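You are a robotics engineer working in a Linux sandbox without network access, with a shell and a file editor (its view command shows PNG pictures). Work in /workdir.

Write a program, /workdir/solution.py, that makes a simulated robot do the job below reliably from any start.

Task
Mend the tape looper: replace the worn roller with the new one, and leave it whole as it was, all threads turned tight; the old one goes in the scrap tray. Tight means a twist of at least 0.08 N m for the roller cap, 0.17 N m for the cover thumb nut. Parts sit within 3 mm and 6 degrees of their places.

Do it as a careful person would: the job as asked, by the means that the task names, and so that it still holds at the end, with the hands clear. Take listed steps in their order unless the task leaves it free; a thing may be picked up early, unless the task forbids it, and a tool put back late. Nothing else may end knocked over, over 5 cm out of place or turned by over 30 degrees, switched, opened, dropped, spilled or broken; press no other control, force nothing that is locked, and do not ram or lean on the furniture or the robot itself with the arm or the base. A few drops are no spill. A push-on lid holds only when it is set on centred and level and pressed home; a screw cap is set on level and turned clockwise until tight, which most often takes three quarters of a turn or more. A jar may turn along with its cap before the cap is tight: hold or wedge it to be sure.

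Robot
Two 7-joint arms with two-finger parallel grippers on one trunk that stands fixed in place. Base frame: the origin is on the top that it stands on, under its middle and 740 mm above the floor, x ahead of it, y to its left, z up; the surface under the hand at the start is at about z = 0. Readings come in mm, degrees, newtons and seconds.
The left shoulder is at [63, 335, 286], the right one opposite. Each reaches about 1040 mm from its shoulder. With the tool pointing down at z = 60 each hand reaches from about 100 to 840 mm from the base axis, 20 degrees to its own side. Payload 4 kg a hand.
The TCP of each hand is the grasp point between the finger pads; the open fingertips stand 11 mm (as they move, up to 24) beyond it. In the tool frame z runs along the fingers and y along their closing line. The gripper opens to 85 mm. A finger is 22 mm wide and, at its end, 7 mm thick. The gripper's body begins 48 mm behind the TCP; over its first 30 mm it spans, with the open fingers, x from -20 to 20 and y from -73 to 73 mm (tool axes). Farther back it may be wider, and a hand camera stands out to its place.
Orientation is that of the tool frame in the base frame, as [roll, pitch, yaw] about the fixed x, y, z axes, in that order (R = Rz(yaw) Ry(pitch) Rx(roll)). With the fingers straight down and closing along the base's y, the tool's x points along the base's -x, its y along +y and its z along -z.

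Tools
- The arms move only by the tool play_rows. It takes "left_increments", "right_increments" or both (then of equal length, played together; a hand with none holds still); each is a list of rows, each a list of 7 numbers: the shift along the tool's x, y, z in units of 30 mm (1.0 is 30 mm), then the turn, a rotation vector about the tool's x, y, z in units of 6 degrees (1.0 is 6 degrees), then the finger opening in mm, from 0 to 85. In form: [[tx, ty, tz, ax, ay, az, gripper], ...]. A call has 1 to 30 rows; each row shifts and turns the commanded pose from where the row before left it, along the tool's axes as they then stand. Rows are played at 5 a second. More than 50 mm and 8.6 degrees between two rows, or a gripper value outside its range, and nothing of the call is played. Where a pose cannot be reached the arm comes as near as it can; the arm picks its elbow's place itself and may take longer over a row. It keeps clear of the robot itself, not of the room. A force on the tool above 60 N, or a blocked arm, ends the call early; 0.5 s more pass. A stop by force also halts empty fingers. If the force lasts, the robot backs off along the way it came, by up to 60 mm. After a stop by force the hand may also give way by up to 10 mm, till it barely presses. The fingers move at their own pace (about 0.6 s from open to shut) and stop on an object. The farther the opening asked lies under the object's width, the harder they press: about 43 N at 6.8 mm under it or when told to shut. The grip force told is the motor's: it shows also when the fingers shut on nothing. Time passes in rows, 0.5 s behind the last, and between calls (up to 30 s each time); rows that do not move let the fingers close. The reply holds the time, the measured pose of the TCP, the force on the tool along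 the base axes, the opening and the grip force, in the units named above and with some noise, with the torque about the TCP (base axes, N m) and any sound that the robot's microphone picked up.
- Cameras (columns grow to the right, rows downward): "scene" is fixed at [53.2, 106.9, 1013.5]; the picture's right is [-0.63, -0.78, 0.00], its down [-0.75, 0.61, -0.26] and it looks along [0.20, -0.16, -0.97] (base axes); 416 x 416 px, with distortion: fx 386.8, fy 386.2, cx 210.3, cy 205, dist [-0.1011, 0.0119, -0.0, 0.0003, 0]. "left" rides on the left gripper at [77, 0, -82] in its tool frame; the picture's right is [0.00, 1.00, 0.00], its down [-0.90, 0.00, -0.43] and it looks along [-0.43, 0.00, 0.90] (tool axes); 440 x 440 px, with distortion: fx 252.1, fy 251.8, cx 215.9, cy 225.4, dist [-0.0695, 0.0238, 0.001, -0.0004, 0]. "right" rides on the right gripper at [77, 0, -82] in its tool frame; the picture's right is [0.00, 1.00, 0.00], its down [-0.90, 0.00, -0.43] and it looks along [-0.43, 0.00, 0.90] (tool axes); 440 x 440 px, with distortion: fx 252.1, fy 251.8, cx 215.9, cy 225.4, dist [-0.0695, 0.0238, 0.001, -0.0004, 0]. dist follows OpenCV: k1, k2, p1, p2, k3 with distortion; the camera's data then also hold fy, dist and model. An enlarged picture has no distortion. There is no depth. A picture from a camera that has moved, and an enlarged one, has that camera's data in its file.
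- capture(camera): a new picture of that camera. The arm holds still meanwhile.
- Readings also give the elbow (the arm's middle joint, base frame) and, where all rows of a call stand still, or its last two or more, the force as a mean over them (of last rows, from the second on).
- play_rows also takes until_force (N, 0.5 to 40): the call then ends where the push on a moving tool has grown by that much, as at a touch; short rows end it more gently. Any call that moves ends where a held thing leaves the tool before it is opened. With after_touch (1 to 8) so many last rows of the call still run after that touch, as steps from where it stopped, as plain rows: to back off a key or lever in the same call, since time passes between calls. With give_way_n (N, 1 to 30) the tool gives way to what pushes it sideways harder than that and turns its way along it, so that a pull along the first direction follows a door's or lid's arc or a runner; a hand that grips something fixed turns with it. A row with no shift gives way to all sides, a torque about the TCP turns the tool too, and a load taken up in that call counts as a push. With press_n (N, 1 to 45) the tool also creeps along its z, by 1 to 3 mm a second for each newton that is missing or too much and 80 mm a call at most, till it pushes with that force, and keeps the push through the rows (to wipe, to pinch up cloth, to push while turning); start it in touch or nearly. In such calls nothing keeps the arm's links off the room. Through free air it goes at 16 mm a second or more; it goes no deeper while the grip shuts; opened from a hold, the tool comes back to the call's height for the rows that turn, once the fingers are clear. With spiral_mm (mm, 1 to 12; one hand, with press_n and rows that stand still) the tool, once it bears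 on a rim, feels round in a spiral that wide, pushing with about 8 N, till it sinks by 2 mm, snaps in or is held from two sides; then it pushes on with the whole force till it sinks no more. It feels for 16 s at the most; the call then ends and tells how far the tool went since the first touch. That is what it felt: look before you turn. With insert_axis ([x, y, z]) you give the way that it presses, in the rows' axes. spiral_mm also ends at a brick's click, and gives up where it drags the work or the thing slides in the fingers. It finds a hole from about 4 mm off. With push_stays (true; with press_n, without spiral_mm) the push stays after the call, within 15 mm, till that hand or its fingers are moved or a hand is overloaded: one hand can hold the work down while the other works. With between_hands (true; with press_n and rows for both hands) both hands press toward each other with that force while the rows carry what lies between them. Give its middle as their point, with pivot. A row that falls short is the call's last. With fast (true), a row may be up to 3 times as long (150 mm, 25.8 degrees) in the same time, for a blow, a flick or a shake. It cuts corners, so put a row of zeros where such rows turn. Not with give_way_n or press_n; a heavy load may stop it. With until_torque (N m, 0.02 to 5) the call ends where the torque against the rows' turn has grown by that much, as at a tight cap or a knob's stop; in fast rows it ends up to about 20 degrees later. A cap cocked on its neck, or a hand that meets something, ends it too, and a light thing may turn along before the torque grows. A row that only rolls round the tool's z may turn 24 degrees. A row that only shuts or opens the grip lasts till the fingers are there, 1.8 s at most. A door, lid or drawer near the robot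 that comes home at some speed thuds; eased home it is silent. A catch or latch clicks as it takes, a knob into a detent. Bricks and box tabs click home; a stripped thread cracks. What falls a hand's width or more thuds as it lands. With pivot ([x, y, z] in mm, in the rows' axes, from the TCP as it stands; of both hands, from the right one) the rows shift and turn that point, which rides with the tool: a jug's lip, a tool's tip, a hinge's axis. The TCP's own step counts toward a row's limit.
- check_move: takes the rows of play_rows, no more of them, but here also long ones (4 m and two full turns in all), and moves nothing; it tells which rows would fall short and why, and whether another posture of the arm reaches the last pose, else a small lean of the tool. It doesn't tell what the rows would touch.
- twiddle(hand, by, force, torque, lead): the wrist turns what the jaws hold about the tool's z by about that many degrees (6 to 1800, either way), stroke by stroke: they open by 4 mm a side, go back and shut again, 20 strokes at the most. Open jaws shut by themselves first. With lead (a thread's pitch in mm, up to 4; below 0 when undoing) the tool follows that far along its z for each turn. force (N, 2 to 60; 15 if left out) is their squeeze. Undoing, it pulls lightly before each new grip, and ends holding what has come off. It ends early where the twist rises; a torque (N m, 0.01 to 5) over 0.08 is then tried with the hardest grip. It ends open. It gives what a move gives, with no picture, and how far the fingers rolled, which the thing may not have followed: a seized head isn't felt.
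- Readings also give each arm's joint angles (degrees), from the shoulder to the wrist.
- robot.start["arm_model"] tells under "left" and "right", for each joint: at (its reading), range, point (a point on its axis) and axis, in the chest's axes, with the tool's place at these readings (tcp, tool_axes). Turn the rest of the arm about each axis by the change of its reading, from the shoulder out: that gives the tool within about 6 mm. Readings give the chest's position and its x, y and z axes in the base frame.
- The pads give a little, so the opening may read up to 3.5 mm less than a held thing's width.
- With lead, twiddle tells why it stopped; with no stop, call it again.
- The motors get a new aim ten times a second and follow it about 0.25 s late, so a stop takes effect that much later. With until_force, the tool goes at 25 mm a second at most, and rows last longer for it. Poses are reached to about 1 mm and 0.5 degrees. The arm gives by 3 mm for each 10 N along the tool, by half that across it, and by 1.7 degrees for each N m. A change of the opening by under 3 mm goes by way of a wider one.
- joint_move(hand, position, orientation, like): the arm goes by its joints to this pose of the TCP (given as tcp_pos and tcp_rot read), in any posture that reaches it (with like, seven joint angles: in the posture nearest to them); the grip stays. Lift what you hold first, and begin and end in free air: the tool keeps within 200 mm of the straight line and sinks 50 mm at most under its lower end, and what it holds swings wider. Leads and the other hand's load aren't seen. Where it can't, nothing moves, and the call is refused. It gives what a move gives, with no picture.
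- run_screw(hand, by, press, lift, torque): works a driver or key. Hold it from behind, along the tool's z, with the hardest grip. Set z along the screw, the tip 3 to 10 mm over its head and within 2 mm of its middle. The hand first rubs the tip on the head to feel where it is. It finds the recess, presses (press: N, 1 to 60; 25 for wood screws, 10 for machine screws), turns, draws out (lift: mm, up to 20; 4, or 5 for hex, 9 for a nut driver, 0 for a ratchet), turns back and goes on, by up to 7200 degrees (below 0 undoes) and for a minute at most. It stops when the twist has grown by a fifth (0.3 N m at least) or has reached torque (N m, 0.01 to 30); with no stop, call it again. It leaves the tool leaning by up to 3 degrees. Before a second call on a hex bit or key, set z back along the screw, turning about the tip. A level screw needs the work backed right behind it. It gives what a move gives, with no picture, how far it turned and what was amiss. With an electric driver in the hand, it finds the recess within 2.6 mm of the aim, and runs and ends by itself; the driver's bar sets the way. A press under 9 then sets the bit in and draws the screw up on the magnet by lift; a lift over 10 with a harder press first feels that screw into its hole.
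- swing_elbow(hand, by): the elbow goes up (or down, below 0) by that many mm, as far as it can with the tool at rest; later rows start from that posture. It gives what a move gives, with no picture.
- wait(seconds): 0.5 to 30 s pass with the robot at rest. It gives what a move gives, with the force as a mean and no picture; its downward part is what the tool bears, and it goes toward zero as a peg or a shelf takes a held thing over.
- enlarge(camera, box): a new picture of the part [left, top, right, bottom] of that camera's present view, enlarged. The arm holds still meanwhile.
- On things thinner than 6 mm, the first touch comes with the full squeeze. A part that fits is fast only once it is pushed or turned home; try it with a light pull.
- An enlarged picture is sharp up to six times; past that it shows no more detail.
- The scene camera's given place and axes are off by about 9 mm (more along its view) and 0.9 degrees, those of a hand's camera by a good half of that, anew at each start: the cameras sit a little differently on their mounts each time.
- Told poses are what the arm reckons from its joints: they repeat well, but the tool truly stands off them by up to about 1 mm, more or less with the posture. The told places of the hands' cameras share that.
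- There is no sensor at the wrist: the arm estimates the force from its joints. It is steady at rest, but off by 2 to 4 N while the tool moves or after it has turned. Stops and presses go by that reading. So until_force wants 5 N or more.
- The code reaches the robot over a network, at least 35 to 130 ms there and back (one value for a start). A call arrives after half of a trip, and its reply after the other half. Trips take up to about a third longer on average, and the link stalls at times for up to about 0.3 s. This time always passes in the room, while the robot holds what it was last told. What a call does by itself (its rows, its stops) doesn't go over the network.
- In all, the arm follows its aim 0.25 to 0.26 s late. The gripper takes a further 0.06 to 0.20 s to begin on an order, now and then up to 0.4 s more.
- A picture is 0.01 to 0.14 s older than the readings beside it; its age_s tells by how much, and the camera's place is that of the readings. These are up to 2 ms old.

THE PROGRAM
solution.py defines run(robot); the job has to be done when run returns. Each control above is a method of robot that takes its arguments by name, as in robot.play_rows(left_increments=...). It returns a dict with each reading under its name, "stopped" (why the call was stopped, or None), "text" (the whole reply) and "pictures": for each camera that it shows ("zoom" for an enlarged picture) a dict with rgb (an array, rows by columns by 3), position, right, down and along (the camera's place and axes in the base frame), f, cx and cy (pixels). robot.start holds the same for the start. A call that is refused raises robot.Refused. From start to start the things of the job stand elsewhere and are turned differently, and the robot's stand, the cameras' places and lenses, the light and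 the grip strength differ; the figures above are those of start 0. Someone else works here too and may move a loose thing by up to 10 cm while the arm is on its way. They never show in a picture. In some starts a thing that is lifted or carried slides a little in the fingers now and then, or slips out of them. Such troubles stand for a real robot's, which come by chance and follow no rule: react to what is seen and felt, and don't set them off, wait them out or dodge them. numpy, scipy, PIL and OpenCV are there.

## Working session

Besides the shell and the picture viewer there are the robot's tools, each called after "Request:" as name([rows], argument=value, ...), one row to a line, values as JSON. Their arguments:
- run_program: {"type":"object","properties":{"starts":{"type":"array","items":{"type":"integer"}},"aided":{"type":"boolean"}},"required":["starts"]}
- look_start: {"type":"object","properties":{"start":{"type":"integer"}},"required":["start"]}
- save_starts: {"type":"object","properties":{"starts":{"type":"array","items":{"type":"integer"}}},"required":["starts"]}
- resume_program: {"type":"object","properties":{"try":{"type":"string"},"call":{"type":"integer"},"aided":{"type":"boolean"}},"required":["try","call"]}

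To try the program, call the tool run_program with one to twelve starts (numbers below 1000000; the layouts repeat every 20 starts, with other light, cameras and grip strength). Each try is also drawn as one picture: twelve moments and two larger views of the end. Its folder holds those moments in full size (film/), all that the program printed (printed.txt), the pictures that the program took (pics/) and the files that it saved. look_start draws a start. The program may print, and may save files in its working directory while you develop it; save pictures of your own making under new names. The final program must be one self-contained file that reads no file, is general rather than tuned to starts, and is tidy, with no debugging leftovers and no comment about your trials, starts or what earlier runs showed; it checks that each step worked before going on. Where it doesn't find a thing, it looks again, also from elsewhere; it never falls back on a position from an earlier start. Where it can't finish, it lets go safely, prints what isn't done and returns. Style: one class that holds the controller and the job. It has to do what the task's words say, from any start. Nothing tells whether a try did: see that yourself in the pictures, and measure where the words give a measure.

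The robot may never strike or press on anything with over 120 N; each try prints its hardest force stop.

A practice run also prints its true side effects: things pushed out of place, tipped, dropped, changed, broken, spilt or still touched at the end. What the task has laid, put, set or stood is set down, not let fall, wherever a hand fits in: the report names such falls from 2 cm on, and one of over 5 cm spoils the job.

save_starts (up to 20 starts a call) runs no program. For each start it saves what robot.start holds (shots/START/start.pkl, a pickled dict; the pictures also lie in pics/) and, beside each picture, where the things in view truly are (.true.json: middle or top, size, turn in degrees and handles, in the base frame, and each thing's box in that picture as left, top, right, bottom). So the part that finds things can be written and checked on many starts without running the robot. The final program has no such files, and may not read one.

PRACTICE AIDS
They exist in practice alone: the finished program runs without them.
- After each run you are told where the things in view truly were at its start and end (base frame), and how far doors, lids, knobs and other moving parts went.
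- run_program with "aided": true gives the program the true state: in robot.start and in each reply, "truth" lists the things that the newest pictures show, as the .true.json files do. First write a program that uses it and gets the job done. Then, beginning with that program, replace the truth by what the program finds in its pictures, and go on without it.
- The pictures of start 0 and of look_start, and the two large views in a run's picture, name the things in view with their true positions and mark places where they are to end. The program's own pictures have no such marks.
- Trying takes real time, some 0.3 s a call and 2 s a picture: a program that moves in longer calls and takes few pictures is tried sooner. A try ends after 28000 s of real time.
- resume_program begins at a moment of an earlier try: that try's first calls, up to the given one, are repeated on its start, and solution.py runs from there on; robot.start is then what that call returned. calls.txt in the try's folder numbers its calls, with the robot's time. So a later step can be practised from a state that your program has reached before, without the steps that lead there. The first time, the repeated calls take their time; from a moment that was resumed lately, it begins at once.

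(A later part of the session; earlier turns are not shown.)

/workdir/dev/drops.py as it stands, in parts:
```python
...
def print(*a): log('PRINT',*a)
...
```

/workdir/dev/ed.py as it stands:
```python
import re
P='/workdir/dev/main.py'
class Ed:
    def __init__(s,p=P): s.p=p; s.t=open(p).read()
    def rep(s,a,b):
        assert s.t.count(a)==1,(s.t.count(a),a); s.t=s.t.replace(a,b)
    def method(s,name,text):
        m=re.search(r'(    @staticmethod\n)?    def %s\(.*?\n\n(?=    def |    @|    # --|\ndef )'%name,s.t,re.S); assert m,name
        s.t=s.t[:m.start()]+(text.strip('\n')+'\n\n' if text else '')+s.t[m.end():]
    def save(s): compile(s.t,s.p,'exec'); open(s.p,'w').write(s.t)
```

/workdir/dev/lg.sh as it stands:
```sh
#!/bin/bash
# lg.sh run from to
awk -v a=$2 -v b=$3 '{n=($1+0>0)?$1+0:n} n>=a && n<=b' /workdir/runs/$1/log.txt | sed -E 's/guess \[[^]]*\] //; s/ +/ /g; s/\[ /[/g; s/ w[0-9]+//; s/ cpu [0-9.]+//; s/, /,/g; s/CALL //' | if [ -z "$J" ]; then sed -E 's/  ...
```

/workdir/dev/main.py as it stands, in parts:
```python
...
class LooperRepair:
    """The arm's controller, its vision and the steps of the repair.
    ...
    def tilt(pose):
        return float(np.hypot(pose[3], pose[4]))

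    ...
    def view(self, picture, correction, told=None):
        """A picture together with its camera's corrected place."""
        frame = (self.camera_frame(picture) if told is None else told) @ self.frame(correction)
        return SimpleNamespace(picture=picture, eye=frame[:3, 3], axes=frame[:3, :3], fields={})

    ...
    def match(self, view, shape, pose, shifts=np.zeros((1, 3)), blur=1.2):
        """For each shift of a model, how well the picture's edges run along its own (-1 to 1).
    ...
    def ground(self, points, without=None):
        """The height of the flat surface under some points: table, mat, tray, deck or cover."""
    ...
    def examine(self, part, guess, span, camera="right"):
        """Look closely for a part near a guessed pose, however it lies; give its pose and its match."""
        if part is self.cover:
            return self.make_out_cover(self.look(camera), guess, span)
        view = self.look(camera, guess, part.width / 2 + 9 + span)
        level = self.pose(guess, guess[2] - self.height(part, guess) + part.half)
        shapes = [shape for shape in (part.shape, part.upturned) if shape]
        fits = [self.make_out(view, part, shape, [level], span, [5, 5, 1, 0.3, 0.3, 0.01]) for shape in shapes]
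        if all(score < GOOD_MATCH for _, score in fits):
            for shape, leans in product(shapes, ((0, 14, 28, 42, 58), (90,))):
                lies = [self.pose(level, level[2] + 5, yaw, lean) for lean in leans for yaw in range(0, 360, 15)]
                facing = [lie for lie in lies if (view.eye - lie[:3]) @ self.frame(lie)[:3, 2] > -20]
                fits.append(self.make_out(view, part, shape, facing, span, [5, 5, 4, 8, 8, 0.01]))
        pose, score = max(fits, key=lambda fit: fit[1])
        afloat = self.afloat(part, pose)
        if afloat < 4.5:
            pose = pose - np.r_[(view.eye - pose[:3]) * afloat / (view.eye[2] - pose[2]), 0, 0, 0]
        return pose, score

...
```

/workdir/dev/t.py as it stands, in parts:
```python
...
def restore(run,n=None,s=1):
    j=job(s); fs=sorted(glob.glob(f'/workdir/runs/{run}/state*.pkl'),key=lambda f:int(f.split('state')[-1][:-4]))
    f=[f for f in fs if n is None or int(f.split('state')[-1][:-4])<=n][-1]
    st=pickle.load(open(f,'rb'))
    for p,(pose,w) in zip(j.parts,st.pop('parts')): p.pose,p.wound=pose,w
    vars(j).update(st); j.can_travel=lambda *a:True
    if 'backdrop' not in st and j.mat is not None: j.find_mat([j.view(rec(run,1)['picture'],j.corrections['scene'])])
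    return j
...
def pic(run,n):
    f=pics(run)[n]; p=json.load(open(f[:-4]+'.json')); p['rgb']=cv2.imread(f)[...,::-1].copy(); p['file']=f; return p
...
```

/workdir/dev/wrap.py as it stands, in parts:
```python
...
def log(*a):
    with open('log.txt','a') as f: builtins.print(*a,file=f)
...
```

Request:
run_program(starts=[1000,1001,1002,1003,1004,1005,1006,1007,1009,1010,1011,1015], aided=true)

```text
start 1000: the program ran to its end; ended at 522 s after 388 calls; force stops 0; side effects: none; picture: runs/032_start1000/film.png
truly, at the start (base frame, mm): new roller middle [243.0, -247.0, 17.0], turned -175.0 degrees; roller cover middle [270.0, 23.0, 109.0], turned -90.0 degrees; cover thumb nut middle [270.0, 102.0, 110.0], turned -90.0 degrees; cover thumb nut middle [270.0, -55.0, 110.0], turned -90.0 degrees; scrap tray top [405.0, 300.0, 13.0], turned -90.0 degrees; tape looper leaflet middle [616.0, 8.0, 133.0], turned -90.0 degrees; scrap tray middle [405.0, 300.0, 20.0], turned -90.0 degrees; tape looper middle [310.0, 30.0, 61.0], turned -90.0 degrees; repair project board middle [340.0, 30.0, 5.0], turned -90.0 degrees
truly, at the end (base frame, mm): new roller middle [-49.0, -204.0, 16.0], turned 10.0 degrees; roller cover middle [270.0, 23.0, 109.0], turned -90.0 degrees; cover thumb nut middle [270.0, 102.0, 110.0], turned -90.0 degrees; cover thumb nut middle [270.0, -55.0, 110.0], turned -90.0 degrees; scrap tray top [405.0, 300.0, 13.0], turned -90.0 degrees; tape looper middle [310.0, 30.0, 61.0], turned -90.0 degrees; repair project board middle [340.0, 30.0, 5.0], turned -90.0 degrees; tape looper leaflet middle [616.0, 8.0, 133.0], turned -90.0 degrees; scrap tray middle [405.0, 300.0, 20.0], turned -90.0 degrees
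new roller ++++-

start 1001: the program ran to its end; ended at 546 s after 442 calls; force stops 0; side effects: tl roller is still touched; picture: runs/032_start1001/film.png
truly, at the start (base frame, mm): new roller middle [320.0, -253.0, 17.0], turned 24.0 degrees; roller cover middle [270.0, 23.0, 109.0], turned -90.0 degrees; cover thumb nut middle [270.0, 102.0, 110.0], turned -90.0 degrees; cover thumb nut middle [270.0, -55.0, 110.0], turned -90.0 degrees; scrap tray top [405.0, 300.0, 13.0], turned -90.0 degrees; scrap tray middle [405.0, 300.0, 20.0], turned -90.0 degrees; tape looper leaflet middle [613.0, 30.0, 133.0], turned -90.0 degrees; tape looper middle [310.0, 30.0, 61.0], turned -90.0 degrees; repair project board middle [340.0, 30.0, 5.0], turned -90.0 degrees
truly, at the end (base frame, mm): new roller middle [356.0, 189.0, 44.0], turned 83.0 degrees; roller cover middle [270.0, 23.0, 109.0], turned -90.0 degrees; cover thumb nut middle [270.0, 102.0, 110.0], turned -90.0 degrees; cover thumb nut middle [270.0, -55.0, 110.0], turned -90.0 degrees; scrap tray top [405.0, 300.0, 13.0], turned -90.0 degrees; scrap tray middle [405.0, 300.0, 20.0], turned -90.0 degrees; tape looper middle [310.0, 30.0, 61.0], turned -90.0 degrees; repair project board middle [340.0, 30.0, 5.0], turned -90.0 degrees; tape looper leaflet middle [613.0, 30.0, 133.0], turned -90.0 degrees
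new roller +++++++++++++

start 1002: the program ran to its end; ended at 675 s after 484 calls; force stops 0; side effects: tl nut2 is still touched; picture: runs/032_start1002/film.png
truly, at the start (base frame, mm): new roller middle [194.0, -261.0, 17.0], turned -152.0 degrees; roller cover middle [270.0, -27.0, 109.0], turned -90.0 degrees; cover thumb nut middle [270.0, 52.0, 110.0], turned -90.0 degrees; cover thumb nut middle [270.0, -105.0, 110.0], turned -90.0 degrees; scrap tray top [405.0, 250.0, 13.0], turned -90.0 degrees; tape looper leaflet middle [613.0, -20.0, 133.0], turned -90.0 degrees; scrap tray middle [405.0, 250.0, 20.0], turned -90.0 degrees; tape looper middle [310.0, -20.0, 61.0], turned -90.0 degrees; repair project board middle [340.0, -20.0, 5.0], turned -90.0 degrees
truly, at the end (base frame, mm): new roller middle [192.0, -264.0, 17.0], turned -149.0 degrees; roller cover middle [270.0, -27.0, 109.0], turned -90.0 degrees; cover thumb nut middle [270.0, 51.0, 110.0], turned -90.0 degrees; cover thumb nut middle [417.0, -291.0, 45.0], turned -40.0 degrees; scrap tray top [405.0, 250.0, 13.0], turned -90.0 degrees; repair project board middle [340.0, -20.0, 5.0], turned -90.0 degrees; tape looper middle [310.0, -20.0, 61.0], turned -90.0 degrees; tape looper leaflet middle [613.0, -20.0, 133.0], turned -90.0 degrees
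right thumb nut ++++++++

start 1003: the program ran to its end; ended at 674 s after 485 calls; force stops 0; side effects: tl nut1 is still touched; picture: runs/032_start1003/film.png
truly, at the start (base frame, mm): new roller middle [139.0, -146.0, 17.0], turned 134.0 degrees; roller cover middle [220.0, 73.0, 109.0], turned -90.0 degrees; cover thumb nut middle [220.0, 152.0, 110.0], turned -90.0 degrees; cover thumb nut middle [220.0, -5.0, 110.0], turned -90.0 degrees; scrap tray top [355.0, 350.0, 13.0], turned -90.0 degrees; tape looper leaflet middle [563.0, 80.0, 133.0], turned -90.0 degrees; tape looper middle [260.0, 80.0, 61.0], turned -90.0 degrees; scrap tray middle [355.0, 350.0, 20.0], turned -90.0 degrees; repair project board middle [290.0, 80.0, 5.0], turned -90.0 degrees
truly, at the end (base frame, mm): new roller middle [139.0, -146.0, 17.0], turned 134.0 degrees; roller cover middle [220.0, 73.0, 109.0], turned -90.0 degrees; cover thumb nut middle [391.0, -160.0, 45.0], turned -15.0 degrees; cover thumb nut middle [220.0, -5.0, 110.0], turned -90.0 degrees; scrap tray top [355.0, 350.0, 13.0], turned -90.0 degrees; repair project board middle [290.0, 80.0, 5.0], turned -90.0 degrees; tape looper middle [260.0, 80.0, 61.0], turned -90.0 degrees; tape looper leaflet middle [563.0, 80.0, 133.0], turned -90.0 degrees
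left thumb nut +++++++

start 1004: the program ran to its end; ended at 657 s after 450 calls; force stops 0; side effects: tl nut2 is still touched; picture: runs/032_start1004/film.png
truly, at the start (base frame, mm): new roller middle [327.0, -201.0, 17.0], turned 136.0 degrees; roller cover middle [220.0, -27.0, 109.0], turned -90.0 degrees; cover thumb nut middle [220.0, 52.0, 110.0], turned -90.0 degrees; cover thumb nut middle [220.0, -105.0, 110.0], turned -90.0 degrees; scrap tray top [355.0, 250.0, 13.0], turned -90.0 degrees; tape looper leaflet middle [572.0, 24.0, 133.0], turned -91.0 degrees; tape looper middle [260.0, -20.0, 61.0], turned -90.0 degrees; scrap tray middle [355.0, 250.0, 20.0], turned -90.0 degrees; repair project board middle [290.0, -20.0, 5.0], turned -90.0 degrees
truly, at the end (base frame, mm): new roller middle [249.0, -240.0, 17.0], turned 147.0 degrees; roller cover middle [220.0, -27.0, 109.0], turned -90.0 degrees; cover thumb nut middle [220.0, 52.0, 110.0], turned -90.0 degrees; cover thumb nut middle [387.0, -211.0, 45.0], turned 70.0 degrees; scrap tray top [355.0, 250.0, 13.0], turned -90.0 degrees; repair project board middle [290.0, -20.0, 5.0], turned -90.0 degrees; tape looper middle [260.0, -20.0, 61.0], turned -90.0 degrees; tape looper leaflet middle [572.0, 24.0, 133.0], turned -91.0 degrees
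right thumb nut +++++

start 1005: the program ran to its end; ended at 525 s after 462 calls; force stops 0; side effects: tl roller is still touched; picture: runs/032_start1005/film.png
truly, at the start (base frame, mm): new roller middle [299.0, -225.0, 17.0], turned -49.0 degrees; roller cover middle [220.0, -27.0, 109.0], turned -90.0 degrees; cover thumb nut middle [220.0, 52.0, 110.0], turned -90.0 degrees; cover thumb nut middle [220.0, -105.0, 110.0], turned -90.0 degrees; scrap tray top [355.0, 250.0, 13.0], turned -90.0 degrees; tape looper leaflet middle [563.0, -20.0, 133.0], turned -90.0 degrees; scrap tray middle [355.0, 250.0, 20.0], turned -90.0 degrees; tape looper middle [260.0, -20.0, 61.0], turned -90.0 degrees; repair project board middle [290.0, -20.0, 5.0], turned -90.0 degrees
truly, at the end (base frame, mm): new roller middle [228.0, 175.0, 44.0], turned -165.0 degrees; roller cover middle [220.0, -27.0, 109.0], turned -90.0 degrees; cover thumb nut middle [220.0, 52.0, 110.0], turned -90.0 degrees; scrap tray top [355.0, 250.0, 13.0], turned -90.0 degrees; scrap tray middle [355.0, 250.0, 20.0], turned -90.0 degrees; tape looper middle [260.0, -20.0, 61.0], turned -90.0 degrees; repair project board middle [290.0, -20.0, 5.0], turned -90.0 degrees; tape looper leaflet middle [563.0, -20.0, 133.0], turned -90.0 degrees
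new roller ++++++++++++

start 1006: the program ran to its end; ended at 688 s after 535 calls; force stops 0; side effects: none; picture: runs/032_start1006/film.png
truly, at the start (base frame, mm): new roller middle [289.0, -159.0, 17.0], turned -144.0 degrees; roller cover middle [270.0, 73.0, 109.0], turned -90.0 degrees; cover thumb nut middle [270.0, 152.0, 110.0], turned -90.0 degrees; cover thumb nut middle [270.0, -5.0, 110.0], turned -90.0 degrees; worn roller middle [265.0, 55.0, 75.0], turned -90.0 degrees; scrap tray top [405.0, 350.0, 13.0], turned -90.0 degrees; scrap tray middle [405.0, 350.0, 20.0], turned -90.0 degrees; tape looper middle [310.0, 80.0, 61.0], turned -90.0 degrees; repair project board middle [340.0, 80.0, 5.0], turned -90.0 degrees; tape looper leaflet middle [617.0, 72.0, 133.0], turned -89.0 degrees
truly, at the end (base frame, mm): new roller middle [360.0, 166.0, 75.0], turned 138.0 degrees; roller cover middle [270.0, 73.0, 109.0], turned -90.0 degrees; cover thumb nut middle [270.0, 152.0, 110.0], turned -90.0 degrees; cover thumb nut middle [270.0, -5.0, 110.0], turned -90.0 degrees; worn roller middle [265.0, 55.0, 75.0], turned -90.0 degrees; scrap tray top [405.0, 350.0, 13.0], turned -90.0 degrees; tape looper middle [310.0, 80.0, 61.0], turned -90.0 degrees; repair project board middle [340.0, 80.0, 5.0], turned -90.0 degrees; scrap tray middle [405.0, 350.0, 20.0], turned -90.0 degrees; tape looper leaflet middle [617.0, 72.0, 133.0], turned -89.0 degrees
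new roller +++++++-

start 1007: the program ran to its end; ended at 634 s after 485 calls; force stops 0; side effects: tl nut2 is still touched; picture: runs/032_start1007/film.png
truly, at the start (base frame, mm): new roller middle [189.0, -242.0, 17.0], turned 137.0 degrees; roller cover middle [220.0, -27.0, 109.0], turned -90.0 degrees; cover thumb nut middle [220.0, 52.0, 110.0], turned -90.0 degrees; cover thumb nut middle [220.0, -105.0, 110.0], turned -90.0 degrees; scrap tray top [355.0, 250.0, 13.0], turned -90.0 degrees; tape looper leaflet middle [570.0, -10.0, 133.0], turned -91.0 degrees; tape looper middle [260.0, -20.0, 61.0], turned -90.0 degrees; scrap tray middle [355.0, 250.0, 20.0], turned -90.0 degrees; repair project board middle [290.0, -20.0, 5.0], turned -90.0 degrees
truly, at the end (base frame, mm): new roller middle [189.0, -242.0, 17.0], turned 137.0 degrees; roller cover middle [220.0, -26.0, 109.0], turned -90.0 degrees; cover thumb nut middle [220.0, 52.0, 110.0], turned -90.0 degrees; cover thumb nut middle [410.0, -346.0, 45.0], turned -5.0 degrees; scrap tray top [355.0, 250.0, 13.0], turned -90.0 degrees; repair project board middle [290.0, -20.0, 5.0], turned -90.0 degrees; tape looper middle [260.0, -20.0, 61.0], turned -90.0 degrees; tape looper leaflet middle [570.0, -10.0, 133.0], turned -91.0 degrees
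right thumb nut +++++++++++

start 1009: the program ran to its end; ended at 625 s after 454 calls; force stops 0; side effects: tl nut2 is still touched; picture: runs/032_start1009/film.png
truly, at the start (base frame, mm): new roller middle [246.0, -297.0, 17.0], turned 106.0 degrees; roller cover middle [220.0, -27.0, 109.0], turned -90.0 degrees; cover thumb nut middle [220.0, 52.0, 110.0], turned -90.0 degrees; cover thumb nut middle [220.0, -105.0, 110.0], turned -90.0 degrees; scrap tray top [355.0, 250.0, 13.0], turned -90.0 degrees; tape looper leaflet middle [569.0, 22.0, 133.0], turned -89.0 degrees; tape looper middle [260.0, -20.0, 61.0], turned -90.0 degrees; scrap tray middle [355.0, 250.0, 20.0], turned -90.0 degrees; repair project board middle [290.0, -20.0, 5.0], turned -90.0 degrees
truly, at the end (base frame, mm): new roller middle [246.0, -297.0, 17.0], turned 106.0 degrees; roller cover middle [220.0, -27.0, 109.0], turned -90.0 degrees; cover thumb nut middle [220.0, 52.0, 110.0], turned -90.0 degrees; cover thumb nut middle [389.0, -276.0, 44.0], turned -122.0 degrees; scrap tray top [355.0, 250.0, 13.0], turned -90.0 degrees; repair project board middle [290.0, -20.0, 5.0], turned -90.0 degrees; tape looper middle [260.0, -20.0, 61.0], turned -90.0 degrees; tape looper leaflet middle [569.0, 22.0, 133.0], turned -89.0 degrees
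right thumb nut ++++++

start 1010: the program ran to its end; ended at 649 s after 489 calls; force stops 0; side effects: tl nut1 is still touched; picture: runs/032_start1010/film.png
truly, at the start (base frame, mm): new roller middle [274.0, -130.0, 17.0], turned 124.0 degrees; roller cover middle [220.0, 23.0, 109.0], turned -90.0 degrees; cover thumb nut middle [220.0, 102.0, 110.0], turned -90.0 degrees; cover thumb nut middle [220.0, -55.0, 110.0], turned -90.0 degrees; scrap tray top [355.0, 300.0, 13.0], turned -90.0 degrees; tape looper leaflet middle [570.0, 34.0, 133.0], turned -90.0 degrees; tape looper middle [260.0, 30.0, 61.0], turned -90.0 degrees; repair project board middle [290.0, 30.0, 5.0], turned -90.0 degrees; scrap tray middle [355.0, 300.0, 20.0], turned -90.0 degrees
truly, at the end (base frame, mm): new roller middle [274.0, -130.0, 17.0], turned 126.0 degrees; roller cover middle [220.0, 23.0, 109.0], turned -90.0 degrees; cover thumb nut middle [372.0, -220.0, 44.0], turned 65.0 degrees; cover thumb nut middle [220.0, -55.0, 110.0], turned -90.0 degrees; scrap tray top [355.0, 300.0, 13.0], turned -90.0 degrees; repair project board middle [290.0, 30.0, 5.0], turned -90.0 degrees; tape looper middle [260.0, 30.0, 61.0], turned -90.0 degrees; tape looper leaflet middle [570.0, 34.0, 133.0], turned -90.0 degrees
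left thumb nut +++++

start 1011: the program ran to its end; ended at 638 s after 462 calls; force stops 0; side effects: tl nut2 is still touched; picture: runs/032_start1011/film.png
truly, at the start (base frame, mm): new roller middle [182.0, -155.0, 17.0], turned -56.0 degrees; roller cover middle [270.0, 23.0, 109.0], turned -90.0 degrees; cover thumb nut middle [270.0, 102.0, 110.0], turned -90.0 degrees; cover thumb nut middle [270.0, -55.0, 110.0], turned -90.0 degrees; scrap tray top [405.0, 300.0, 13.0], turned -90.0 degrees; tape looper leaflet middle [613.0, 30.0, 133.0], turned -90.0 degrees; tape looper middle [310.0, 30.0, 61.0], turned -90.0 degrees; repair project board middle [340.0, 30.0, 5.0], turned -90.0 degrees; scrap tray middle [405.0, 300.0, 20.0], turned -90.0 degrees
truly, at the end (base frame, mm): new roller middle [182.0, -155.0, 17.0], turned -56.0 degrees; roller cover middle [270.0, 23.0, 109.0], turned -90.0 degrees; cover thumb nut middle [270.0, 102.0, 110.0], turned -90.0 degrees; cover thumb nut middle [440.0, -161.0, 45.0], turned 77.0 degrees; scrap tray top [405.0, 300.0, 13.0], turned -90.0 degrees; repair project board middle [340.0, 30.0, 5.0], turned -90.0 degrees; tape looper middle [310.0, 30.0, 61.0], turned -90.0 degrees; tape looper leaflet middle [613.0, 30.0, 133.0], turned -90.0 degrees
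right thumb nut ++++++

start 1015: the program ran to its end; ended at 928 s after 640 calls; force stops 0; side effects: tl nut2 is still touched; picture: runs/032_start1015/film.png
truly, at the start (base frame, mm): new roller middle [221.0, -327.0, 17.0], turned 76.0 degrees; roller cover middle [270.0, -76.0, 109.0], turned -90.0 degrees; cover thumb nut middle [270.0, 2.0, 110.0], turned -90.0 degrees; cover thumb nut middle [270.0, -155.0, 110.0], turned -90.0 degrees; scrap tray top [405.0, 200.0, 13.0], turned -90.0 degrees; tape looper leaflet middle [624.0, -100.0, 133.0], turned -90.0 degrees; scrap tray middle [405.0, 200.0, 20.0], turned -90.0 degrees; tape looper middle [310.0, -70.0, 61.0], turned -90.0 degrees; repair project board middle [340.0, -70.0, 5.0], turned -90.0 degrees
truly, at the end (base frame, mm): roller cover middle [270.0, -77.0, 109.0], turned -90.0 degrees; cover thumb nut middle [270.0, 2.0, 110.0], turned -90.0 degrees; cover thumb nut middle [420.0, -362.0, 31.0], turned 76.0 degrees; scrap tray top [408.0, 202.0, 13.0], turned -89.0 degrees; repair project board middle [340.0, -70.0, 5.0], turned -90.0 degrees; tape looper middle [310.0, -70.0, 61.0], turned -90.0 degrees; tape looper leaflet middle [624.0, -100.0, 133.0], turned -90.0 degrees
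CALL CAP
```

```bash
cd /workdir; cp dev/main.py solution.py; grep -h RESULT runs/032_*/log.txt | awk '{print $3}' | sort | uniq -c; grep -h "^PRINT" runs/032_*/log.txt | sed -E 's/(right|left) thumb nut|new roller/P/' | cut -c1-90 | sort | uniq -c; grep "DROP\|RESULT\|PRINT" runs/032_start1015/log.txt | tail -7 | cut -c1-130; awk '/DROP/{n=NR} {l[NR]=$0} END{for(i=n;i<=NR;i++)print l[i]}' runs/032_start1015/log.txt | grep "EXAM" | awk '$NF>0.5' | sed -E 's/ +/ /g' | cut -c1-110 | head -24; echo; awk '/DROP/{n=NR} {l[NR]=$0} END{for(i=n;i<=NR;i++)print l[i]}' runs/032_start1006/log.txt | grep "EXAM\|PRINT\|DROP\|SPOTS\|grip/" | sed -E 's/ +/ /g' | cut -c1-150 | head -24; grep -o "\[('roller'[^)]*)" runs/032_start1006/log.txt | tail -1
```

```text
      2 False
     91 True
      5 PRINT Setback the P left the fingers
      5 PRINT Setback the P was not found where the hand can get at it
      2 PRINT Setback the fingers did not close on the P
      1 PRINT drop the P left the fingers
306 DROP right thumb nut [ 330.38 -208.11  149.14   -1.58   -0.18 -148.8 ]
362 RESULT True
368 DROP right thumb nut [ 327.96 -207.12  148.27   -0.2    -0.6    56.7 ]
425 RESULT True
431 DROP right thumb nut [ 270.7  -219.66  121.37   -0.59    1.1    86.1 ]
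PRINT Setback the right thumb nut was not found where the hand can get at it
PRINT Setback the right thumb nut left the fingers
436 EXAM right thumb nut right [ 456.9 -392.47 22.15 -28.17 90.73 15. ] 0.63
452 EXAM right thumb nut scene [ 460.55 -394.34 21.51 -35.76 82.69 -163.21] 0.73
468 EXAM right thumb nut right [ 458.54 -392.73 21.51 -35.1 82.98 30. ] 0.61
491 EXAM right thumb nut right [ 251.24 -180.53 114.15 2.56 -0.34 150. ] 0.57
509 EXAM right thumb nut right [ 459.17 -392.05 21.54 -35.3 83.06 30. ] 0.77
550 EXAM right thumb nut right [ 456.97 -393.05 22.12 -27.36 90.74 15. ] 0.58
559 EXAM right thumb nut right [ 459.4 -392. 21.54 -35.28 83.07 30. ] 0.78
567 EXAM right thumb nut right [ 458.89 -392.39 21.54 -35.37 83.04 30. ] 0.70
589 EXAM right thumb nut right [ 419.45 -362.22 17.01 131.59 122.79 -93.96] 0.88
594 EXAM right thumb nut right [ 419.81 -362.39 17.03 -22.43 178.46 14.33] 0.81

401 DROP new roller [372.4 179.97 121.31 -0.19 -0.11 120.8 ]
404 SPOTS [231. -99. 17.] [360. 165. 66.] [252. -45. 66.] [273. 6. 110.] [ 240. -351. 8.]
405 EXAM new roller right [233.54 -99.47 16.64 -0.12 -0.07 0. ] 0.00
406 EXAM new roller right [358.61 165.07 74.01 -66.98 60.27 45. ] 0.88
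409 SPOTS [354. 147. 66.] [408. 195. 17.] [348. 219. 17.] [306. 177. 66.] [309. 9. 66.]
410 EXAM new roller scene [358.72 151.69 74.06 66.6 -59.87 240. ] 0.89
415 EXAM new roller right [359.38 164.38 74.11 68.57 -59.63 225. ] 0.82
419 SPOTS [240. -27. 66.] [210. -24. 17.]
420 EXAM new roller right [234.22 -27.15 75.7 0.05 -62.37 180. ] 0.46
421 EXAM new roller right [208.59 -27.67 26.7 0.03 -62.31 180. ] 0.69
426 EXAM new roller right [201.63 -28.62 16.61 0.01 -0.02 -0. ] 0.15
432 EXAM new roller right [233.34 -18.57 75.71 -0.03 -64.02 180. ] 0.17
435 EXAM new roller right [225.74 -19.66 71.06 -0.03 -85.57 180. ] 0.55
437 EXAM new roller right [240.79 -34.9 72.35 89.74 -0.04 270. ] 0.55
439 EXAM new roller right [230.03 -35.28 72.98 90.14 -0. 270. ] 0.51
442 SPOTS [240. -63. 17.] [255. -33. 66.] [360. 165. 66.] [315. -54. 17.] [ 237. -402. 8.]
443 EXAM new roller right [243.18 -65.78 16.62 -0.04 0.05 0. ] 0.00
444 EXAM new roller right [257.04 -33.41 65.61 -0.02 0.01 -0. ] 0.00
445 EXAM new roller right [358.34 164.69 74.18 67.73 -61.37 225. ] 0.79
448 SPOTS [ 261. -105. 17.] [267. -42. 66.] [273. 6. 110.] [360. 168. 66.] [318. -63. 17.]
449 EXAM new roller right [ 261.48 -104.27 16.64 -0.05 -0.14 0. ] 0.00
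450 EXAM new roller right [263.35 -51.9 65.79 -0.01 -0.05 -0. ] 0.00
451 EXAM new roller right [278.26 9.03 109.61 0.01 -0.04 -0. ] 0.24
452 EXAM new roller right [358.7 164.5 74.24 -67.28 62.56 45. ] 0.61
[('roller', [360.0, 166.0, 75.0], 90)
```

```bash
cd /workdir; W=185 dev/lg.sh 032_start1015 436 460 | sed -E 's/[a-z_\/]*(pick_up|fetch_square)\///' | grep -v "FIND.*None 1 " | head -50
```

```text
436 FIND 106 make_out None 116 -> [460.44 -385.89 25.36 -28.94 -3.08 90. ] score 0.47 [('mb nut',[459.0,-392.0,22.0],90)]
436 FIND 107 make_out None 12 -> [457.09 -393.59 20.76 -28.17 90.73 15. ] score 0.63 [('mb nut',[459.0,-392.0,22.0],90)]
436 FIND 108 make_out None 116 -> [460.59 -386.87 26.68 -40.31 -5.85 90. ] score 0.45 [('mb nut',[459.0,-392.0,22.0],90)]
436 FIND 109 make_out None 12 -> [462.6 -390.72 21.73 -29.05 85.33 15. ] score 0.43 [('mb nut',[459.0,-392.0,22.0],90)]
436 EXAM right thumb nut right [456.9 -392.47 22.15 -28.17 90.73 15. ] 0.63
439 approach/confirm/travel/glide/move t 625.7 [455.1 -393.6 168.5 4.5 -14. -162.3] F [0.5,2.2,-1.2] Tz -0.01 g 40.8 0.2 
440 approach/confirm/travel/glide/move t 627.2 [454.4 -393.1 83.8 4.4 -14. -162.3] F [0.7,0.2,-1.1] Tz 0.18 g 40.8 0.0 
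441 FIND 112 make_out None 120 -> [464.08 -389.65 22.66 9.08 -14.02 210. ] score 0.35 [('mb nut',[459.0,-392.0,22.0],90)]
441 FIND 113 make_out None 15 -> [458.94 -392.06 19.96 -42.52 79.49 30. ] score 0.39 [('mb nut',[459.0,-392.0,22.0],90)]
441 FIND 114 make_out None 120 -> [461.92 -390.74 22.49 6.02 8.87 330. ] score 0.29 [('mb nut',[459.0,-392.0,22.0],90)]
441 FIND 115 make_out None 15 -> [464.87 -389.09 23.69 -42.73 80.73 30. ] score 0.33 [('mb nut',[459.0,-392.0,22.0],90)]
441 EXAM right thumb nut right [459.36 -391.89 21.52 -42.52 79.49 30. ] 0.39
442 approach/confirm/travel/glide/move t 630.7 [455. -393.6 168.7 4.5 -14.3 -162.3] F [-1.0,0.7,-1.2] Tz -0.03 g 40.8 0.0 
443 approach/confirm/travel/glide/move t 632.3 [430.5 -392.7 190.7 -0.1 0.2 -149.7] F [0.2,1.7,-0.9] Tz 0.06 g 40.8 0.0 
444 FIND 118 make_out None 120 -> [460.69 -390.86 22.2 -8.06 14.24 30. ] score 0.41 [('mb nut',[459.0,-392.0,22.0],90)]
444 FIND 119 make_out None 15 -> [458.84 -392.55 18.59 -43.08 82. 30. ] score 0.39 [('mb nut',[459.0,-392.0,22.0],90)]
444 FIND 120 make_out None 120 -> [461.19 -391.49 19.44 2.33 13.36 345. ] score 0.41 [('mb nut',[459.0,-392.0,22.0],90)]
444 FIND 121 make_out None 15 -> [459.87 -401.78 19.63 -86.59 -24.86 105. ] score 0.33 [('mb nut',[459.0,-392.0,22.0],90)]
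444 EXAM right thumb nut right [459.32 -392.03 21.85 -43.08 82. 30. ] 0.35
445 approach/confirm/travel/glide/move t 636.8 [430.9 -392.6 190.6 -0.4 0.1 -249.9] F [-0.6,0.0,-1.1] Tz 0.09 g 40.8 0.1 
446 FIND 124 make_out None 120 -> [460.82 -394.44 18.95 13.69 5.53 285. ] score 0.32 [('mb nut',[459.0,-392.0,22.0],90)]
446 FIND 125 make_out None 14 -> [463.81 -400.7 21.34 43.2 -78.52 210. ] score 0.34 [('mb nut',[459.0,-392.0,22.0],90)]
446 FIND 126 make_out None 120 -> [461.93 -395.04 21.24 12.16 3.61 285. ] score 0.31 [('mb nut',[459.0,-392.0,22.0],90)]
446 FIND 127 make_out None 14 -> [459.39 -403.45 22.22 44.68 -79.88 210. ] score 0.38 [('mb nut',[459.0,-392.0,22.0],90)]
446 EXAM right thumb nut right [459.38 -403.32 21.7 -43.24 77.3 -151.56] 0.43
447 approach/confirm/travel/glide/move t 642.3 [430.7 -393. 190.5 0.1 -0.2 -49.7] F [-3.3,0.1,1.9] Tz 0.2 g 40.8 0.2 
448 FIND 130 make_out None 120 -> [459.62 -391. 23.11 -12.68 -9.2 120. ] score 0.44 [('mb nut',[459.0,-392.0,22.0],90)]
448 FIND 131 make_out None 14 -> [458.5 -397.76 23.63 -88.28 -27.25 105. ] score 0.31 [('mb nut',[459.0,-392.0,22.0],90)]
448 FIND 132 make_out None 120 -> [461.52 -391.71 18.28 -24.17 -16.55 120. ] score 0.36 [('mb nut',[459.0,-392.0,22.0],90)]
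448 FIND 133 make_out None 14 -> [458.81 -392.15 22.19 43.58 -79.86 210. ] score 0.38 [('mb nut',[459.0,-392.0,22.0],90)]
448 EXAM right thumb nut right [458.99 -392.27 21.62 -42.69 78.24 -152.76] 0.42
449 approach/leads/retreat t 646.3 [431.3 -391.7 390.4 -0.1 -0.1 -49.9] F [-2.6,-0.5,-0.1] Tz -0.07 g 85.2 0.0 
450 approach/leads/retreat/joint_move position=[400.0,-560.0,390.0] orientation=[180.0,0.0,29.999999999999993] like=[-30,15,0,85,0,85,40] t 650.5 [399.8 -560.
451 SPOTS [462. -390. 17.] [378. 27. 66.] [225. -177. 66.] [396. -207. 17.] [744. -417. 8.]
452 FIND 136 make_out None 120 -> [457.89 -395.37 22.07 -34.68 14.86 60. ] score 0.56 [('mb nut',[459.0,-392.0,22.0],90)]
452 FIND 137 make_out None 12 -> [464.72 -392.34 21.96 33.77 -82.49 195. ] score 0.53 [('mb nut',[459.0,-392.0,22.0],90)]
452 FIND 138 make_out None 120 -> [460.21 -395.09 21.88 20.79 -20.39 225. ] score 0.49 [('mb nut',[459.0,-392.0,22.0],90)]
452 FIND 139 make_out None 12 -> [460.06 -394.02 22.45 35.74 -82.6 210. ] score 0.67 [('mb nut',[459.0,-392.0,22.0],90)]
452 EXAM right thumb nut scene [460.55 -394.34 21.51 -35.76 82.69 -163.21] 0.73
455 approach/confirm/travel/glide/move t 655.9 [457.3 -394.6 168.8 8. -18.4 -156.4] F [-0.2,1.2,-0.4] Tz 0.08 g 41.5 0.1 
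456 approach/confirm/travel/glide/move t 657.3 [457.3 -394.2 82.8 8. -18.4 -156.4] F [1.0,0.8,0.5] Tz 0.17 g 41.5 0.1 
457 FIND 142 make_out None 120 -> [461.8 -390.08 20.36 -0.13 10.96 345. ] score 0.36 [('mb nut',[459.0,-392.0,22.0],90)]
457 FIND 143 make_out None 15 -> [459.61 -392.01 20.59 -43.26 80.34 30. ] score 0.37 [('mb nut',[459.0,-392.0,22.0],90)]
457 FIND 144 make_out None 120 -> [461.62 -390.67 22.18 1.6 11.38 345. ] score 0.33 [('mb nut',[459.0,-392.0,22.0],90)]
457 FIND 145 make_out None 15 -> [464.56 -388.9 21.66 -43.84 79.8 30. ] score 0.32 [('mb nut',[459.0,-392.0,22.0],90)]
457 EXAM right thumb nut right [459.83 -391.9 21.67 -43.26 80.34 30. ] 0.37
458 approach/confirm/travel/glide/move t 661.4 [457.1 -394.1 169.1 8. -18.4 -156.5] F [0.0,1.0,-0.5] Tz 0.01 g 41.5 0.0 
459 approach/confirm/travel/glide/move t 663.0 [430.1 -393.1 190.8 0.1 -0.1 -149.6] F [0.8,0.2,-2.2] Tz 0.08 g 41.5 0.0 
460 FIND 148 make_out None 120 -> [461.46 -392.07 21.09 -13.27 8.64 60. ] score 0.44 [('mb nut',[459.0,-392.0,22.0],90)]
460 FIND 149 make_out None 15 -> [458.67 -392.52 19.96 -43.54 81.36 30. ] score 0.40 [('mb nut',[459.0,-392.0,22.0],90)]
```

```bash
cd /workdir/dev; cp main.py main_v8.py; cat > e_tmp.py <<'E'
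from ed import *
e=Ed()
e.rep("""            for shape, leans in product(shapes, ((0, 14, 28, 42, 58), (90,))):
                lies = [self.pose(level, level[2] + 5, yaw, lean) for lean in leans for yaw in range(0, 360, 15)]""",
"""            for shape, (leans, step) in product(shapes, (((0, 14, 28, 42, 58), 15), ((90,), 5))):
                lies = [self.pose(level, level[2] + 5, yaw, lean) for lean in leans for yaw in range(0, 360, step)]""")
e.save()
E
python e_tmp.py; rm e_tmp.py
cat > a_tmp.py <<'E'
from t import *
import re, importlib.util
from multiprocessing import Pool
import main_v8
cv2.setNumThreads(1)
def one(a):
    run,n,name,cam,pose,score=a
    j=restore(run,n); part=[p for p in j.parts if p.name==name][0]
    v=j.view(pic(run,n),j.corrections[cam]); j.look=lambda *a,**k:v
    g=j.pose(pose,j.ground(pose,part)+part.half)
    new=j.examine(part,g,12,cam); old=main_v8.LooperRepair.examine(j,part,g,12,cam)
    return run[-4:],n,cam,score,old[1],new[1],j.tilt(new[0])
cases=[]
for f in sorted(glob.glob('/workdir/runs/032_*/log.txt')):
    prev=''
    for l in open(f):
        m=re.match(r'(\d+) EXAM (.*) (right|scene) \[(.*)\] (\S+)',l)
        if m and 0.25<float(m[5])<0.62:
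            g=np.array(re.search(r'guess \[(.*?)\]',prev)[1].split(),float)
            cases.append((f.split('/')[-2],int(m[1]),m[2],m[3],g,"[('" in prev and ('mb nut' in prev)==('nut' in m[2]) and ' 110.0]' not in prev))
        prev=l
true=[c for c in cases if c[-1]]; false=[c for c in cases if not c[-1]][::3]
print(len(true),len(false))
with Pool(4) as p: res=p.map(one,true[:40]+false[:40])
for t in (True,False): print(t,' '.join('%.2f>%.2f'%r[4:6] for r in res if r[3]==t))
E
nproc; OMP_NUM_THREADS=1 timeout 560 python a_tmp.py
```

```text
2
30 30
True 0.28>0.28 0.44>0.44 0.32>0.66 0.43>0.59 0.57>0.57 0.40>0.40 0.26>0.26 0.34>0.69 0.61>0.69 0.57>0.75 0.48>0.68 0.59>0.59 0.60>0.60 0.76>0.76 0.34>0.71 0.47>0.62 0.41>0.53 0.37>0.76 0.70>0.70 0.41>0.64 0.43>0.52 0.61>0.61 0.37>0.73 0.48>0.55 0.40>0.75 0.39>0.71 0.41>0.64 0.39>0.54 0.58>0.61 0.38>0.74
False 0.31>0.39 0.50>0.50 0.42>0.42 0.30>0.30 0.30>0.30 0.41>0.41 0.28>0.28 0.46>0.57 0.36>0.36 0.49>0.49 0.43>0.43 0.28>0.28 0.35>0.40 0.28>0.28 0.56>0.56 0.44>0.44 0.27>0.25 0.44>0.44 0.46>0.46 0.51>0.51 0.50>0.50 0.28>0.28 0.23>0.23 0.34>0.34 0.36>0.36 0.32>0.32 0.41>0.55 0.47>0.47 0.39>0.39 0.42>0.42
```

```bash
cd /workdir; rm -f dev/a_tmp.py; cp dev/main.py solution.py; cp dev/main.py dev/main_v9.py; awk 'length>120' solution.py | wc -l; python -c "import solution"; md5sum solution.py
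```

```text
0
ccbfe1754b0f98786bb03433d2b852f3  solution.py
```

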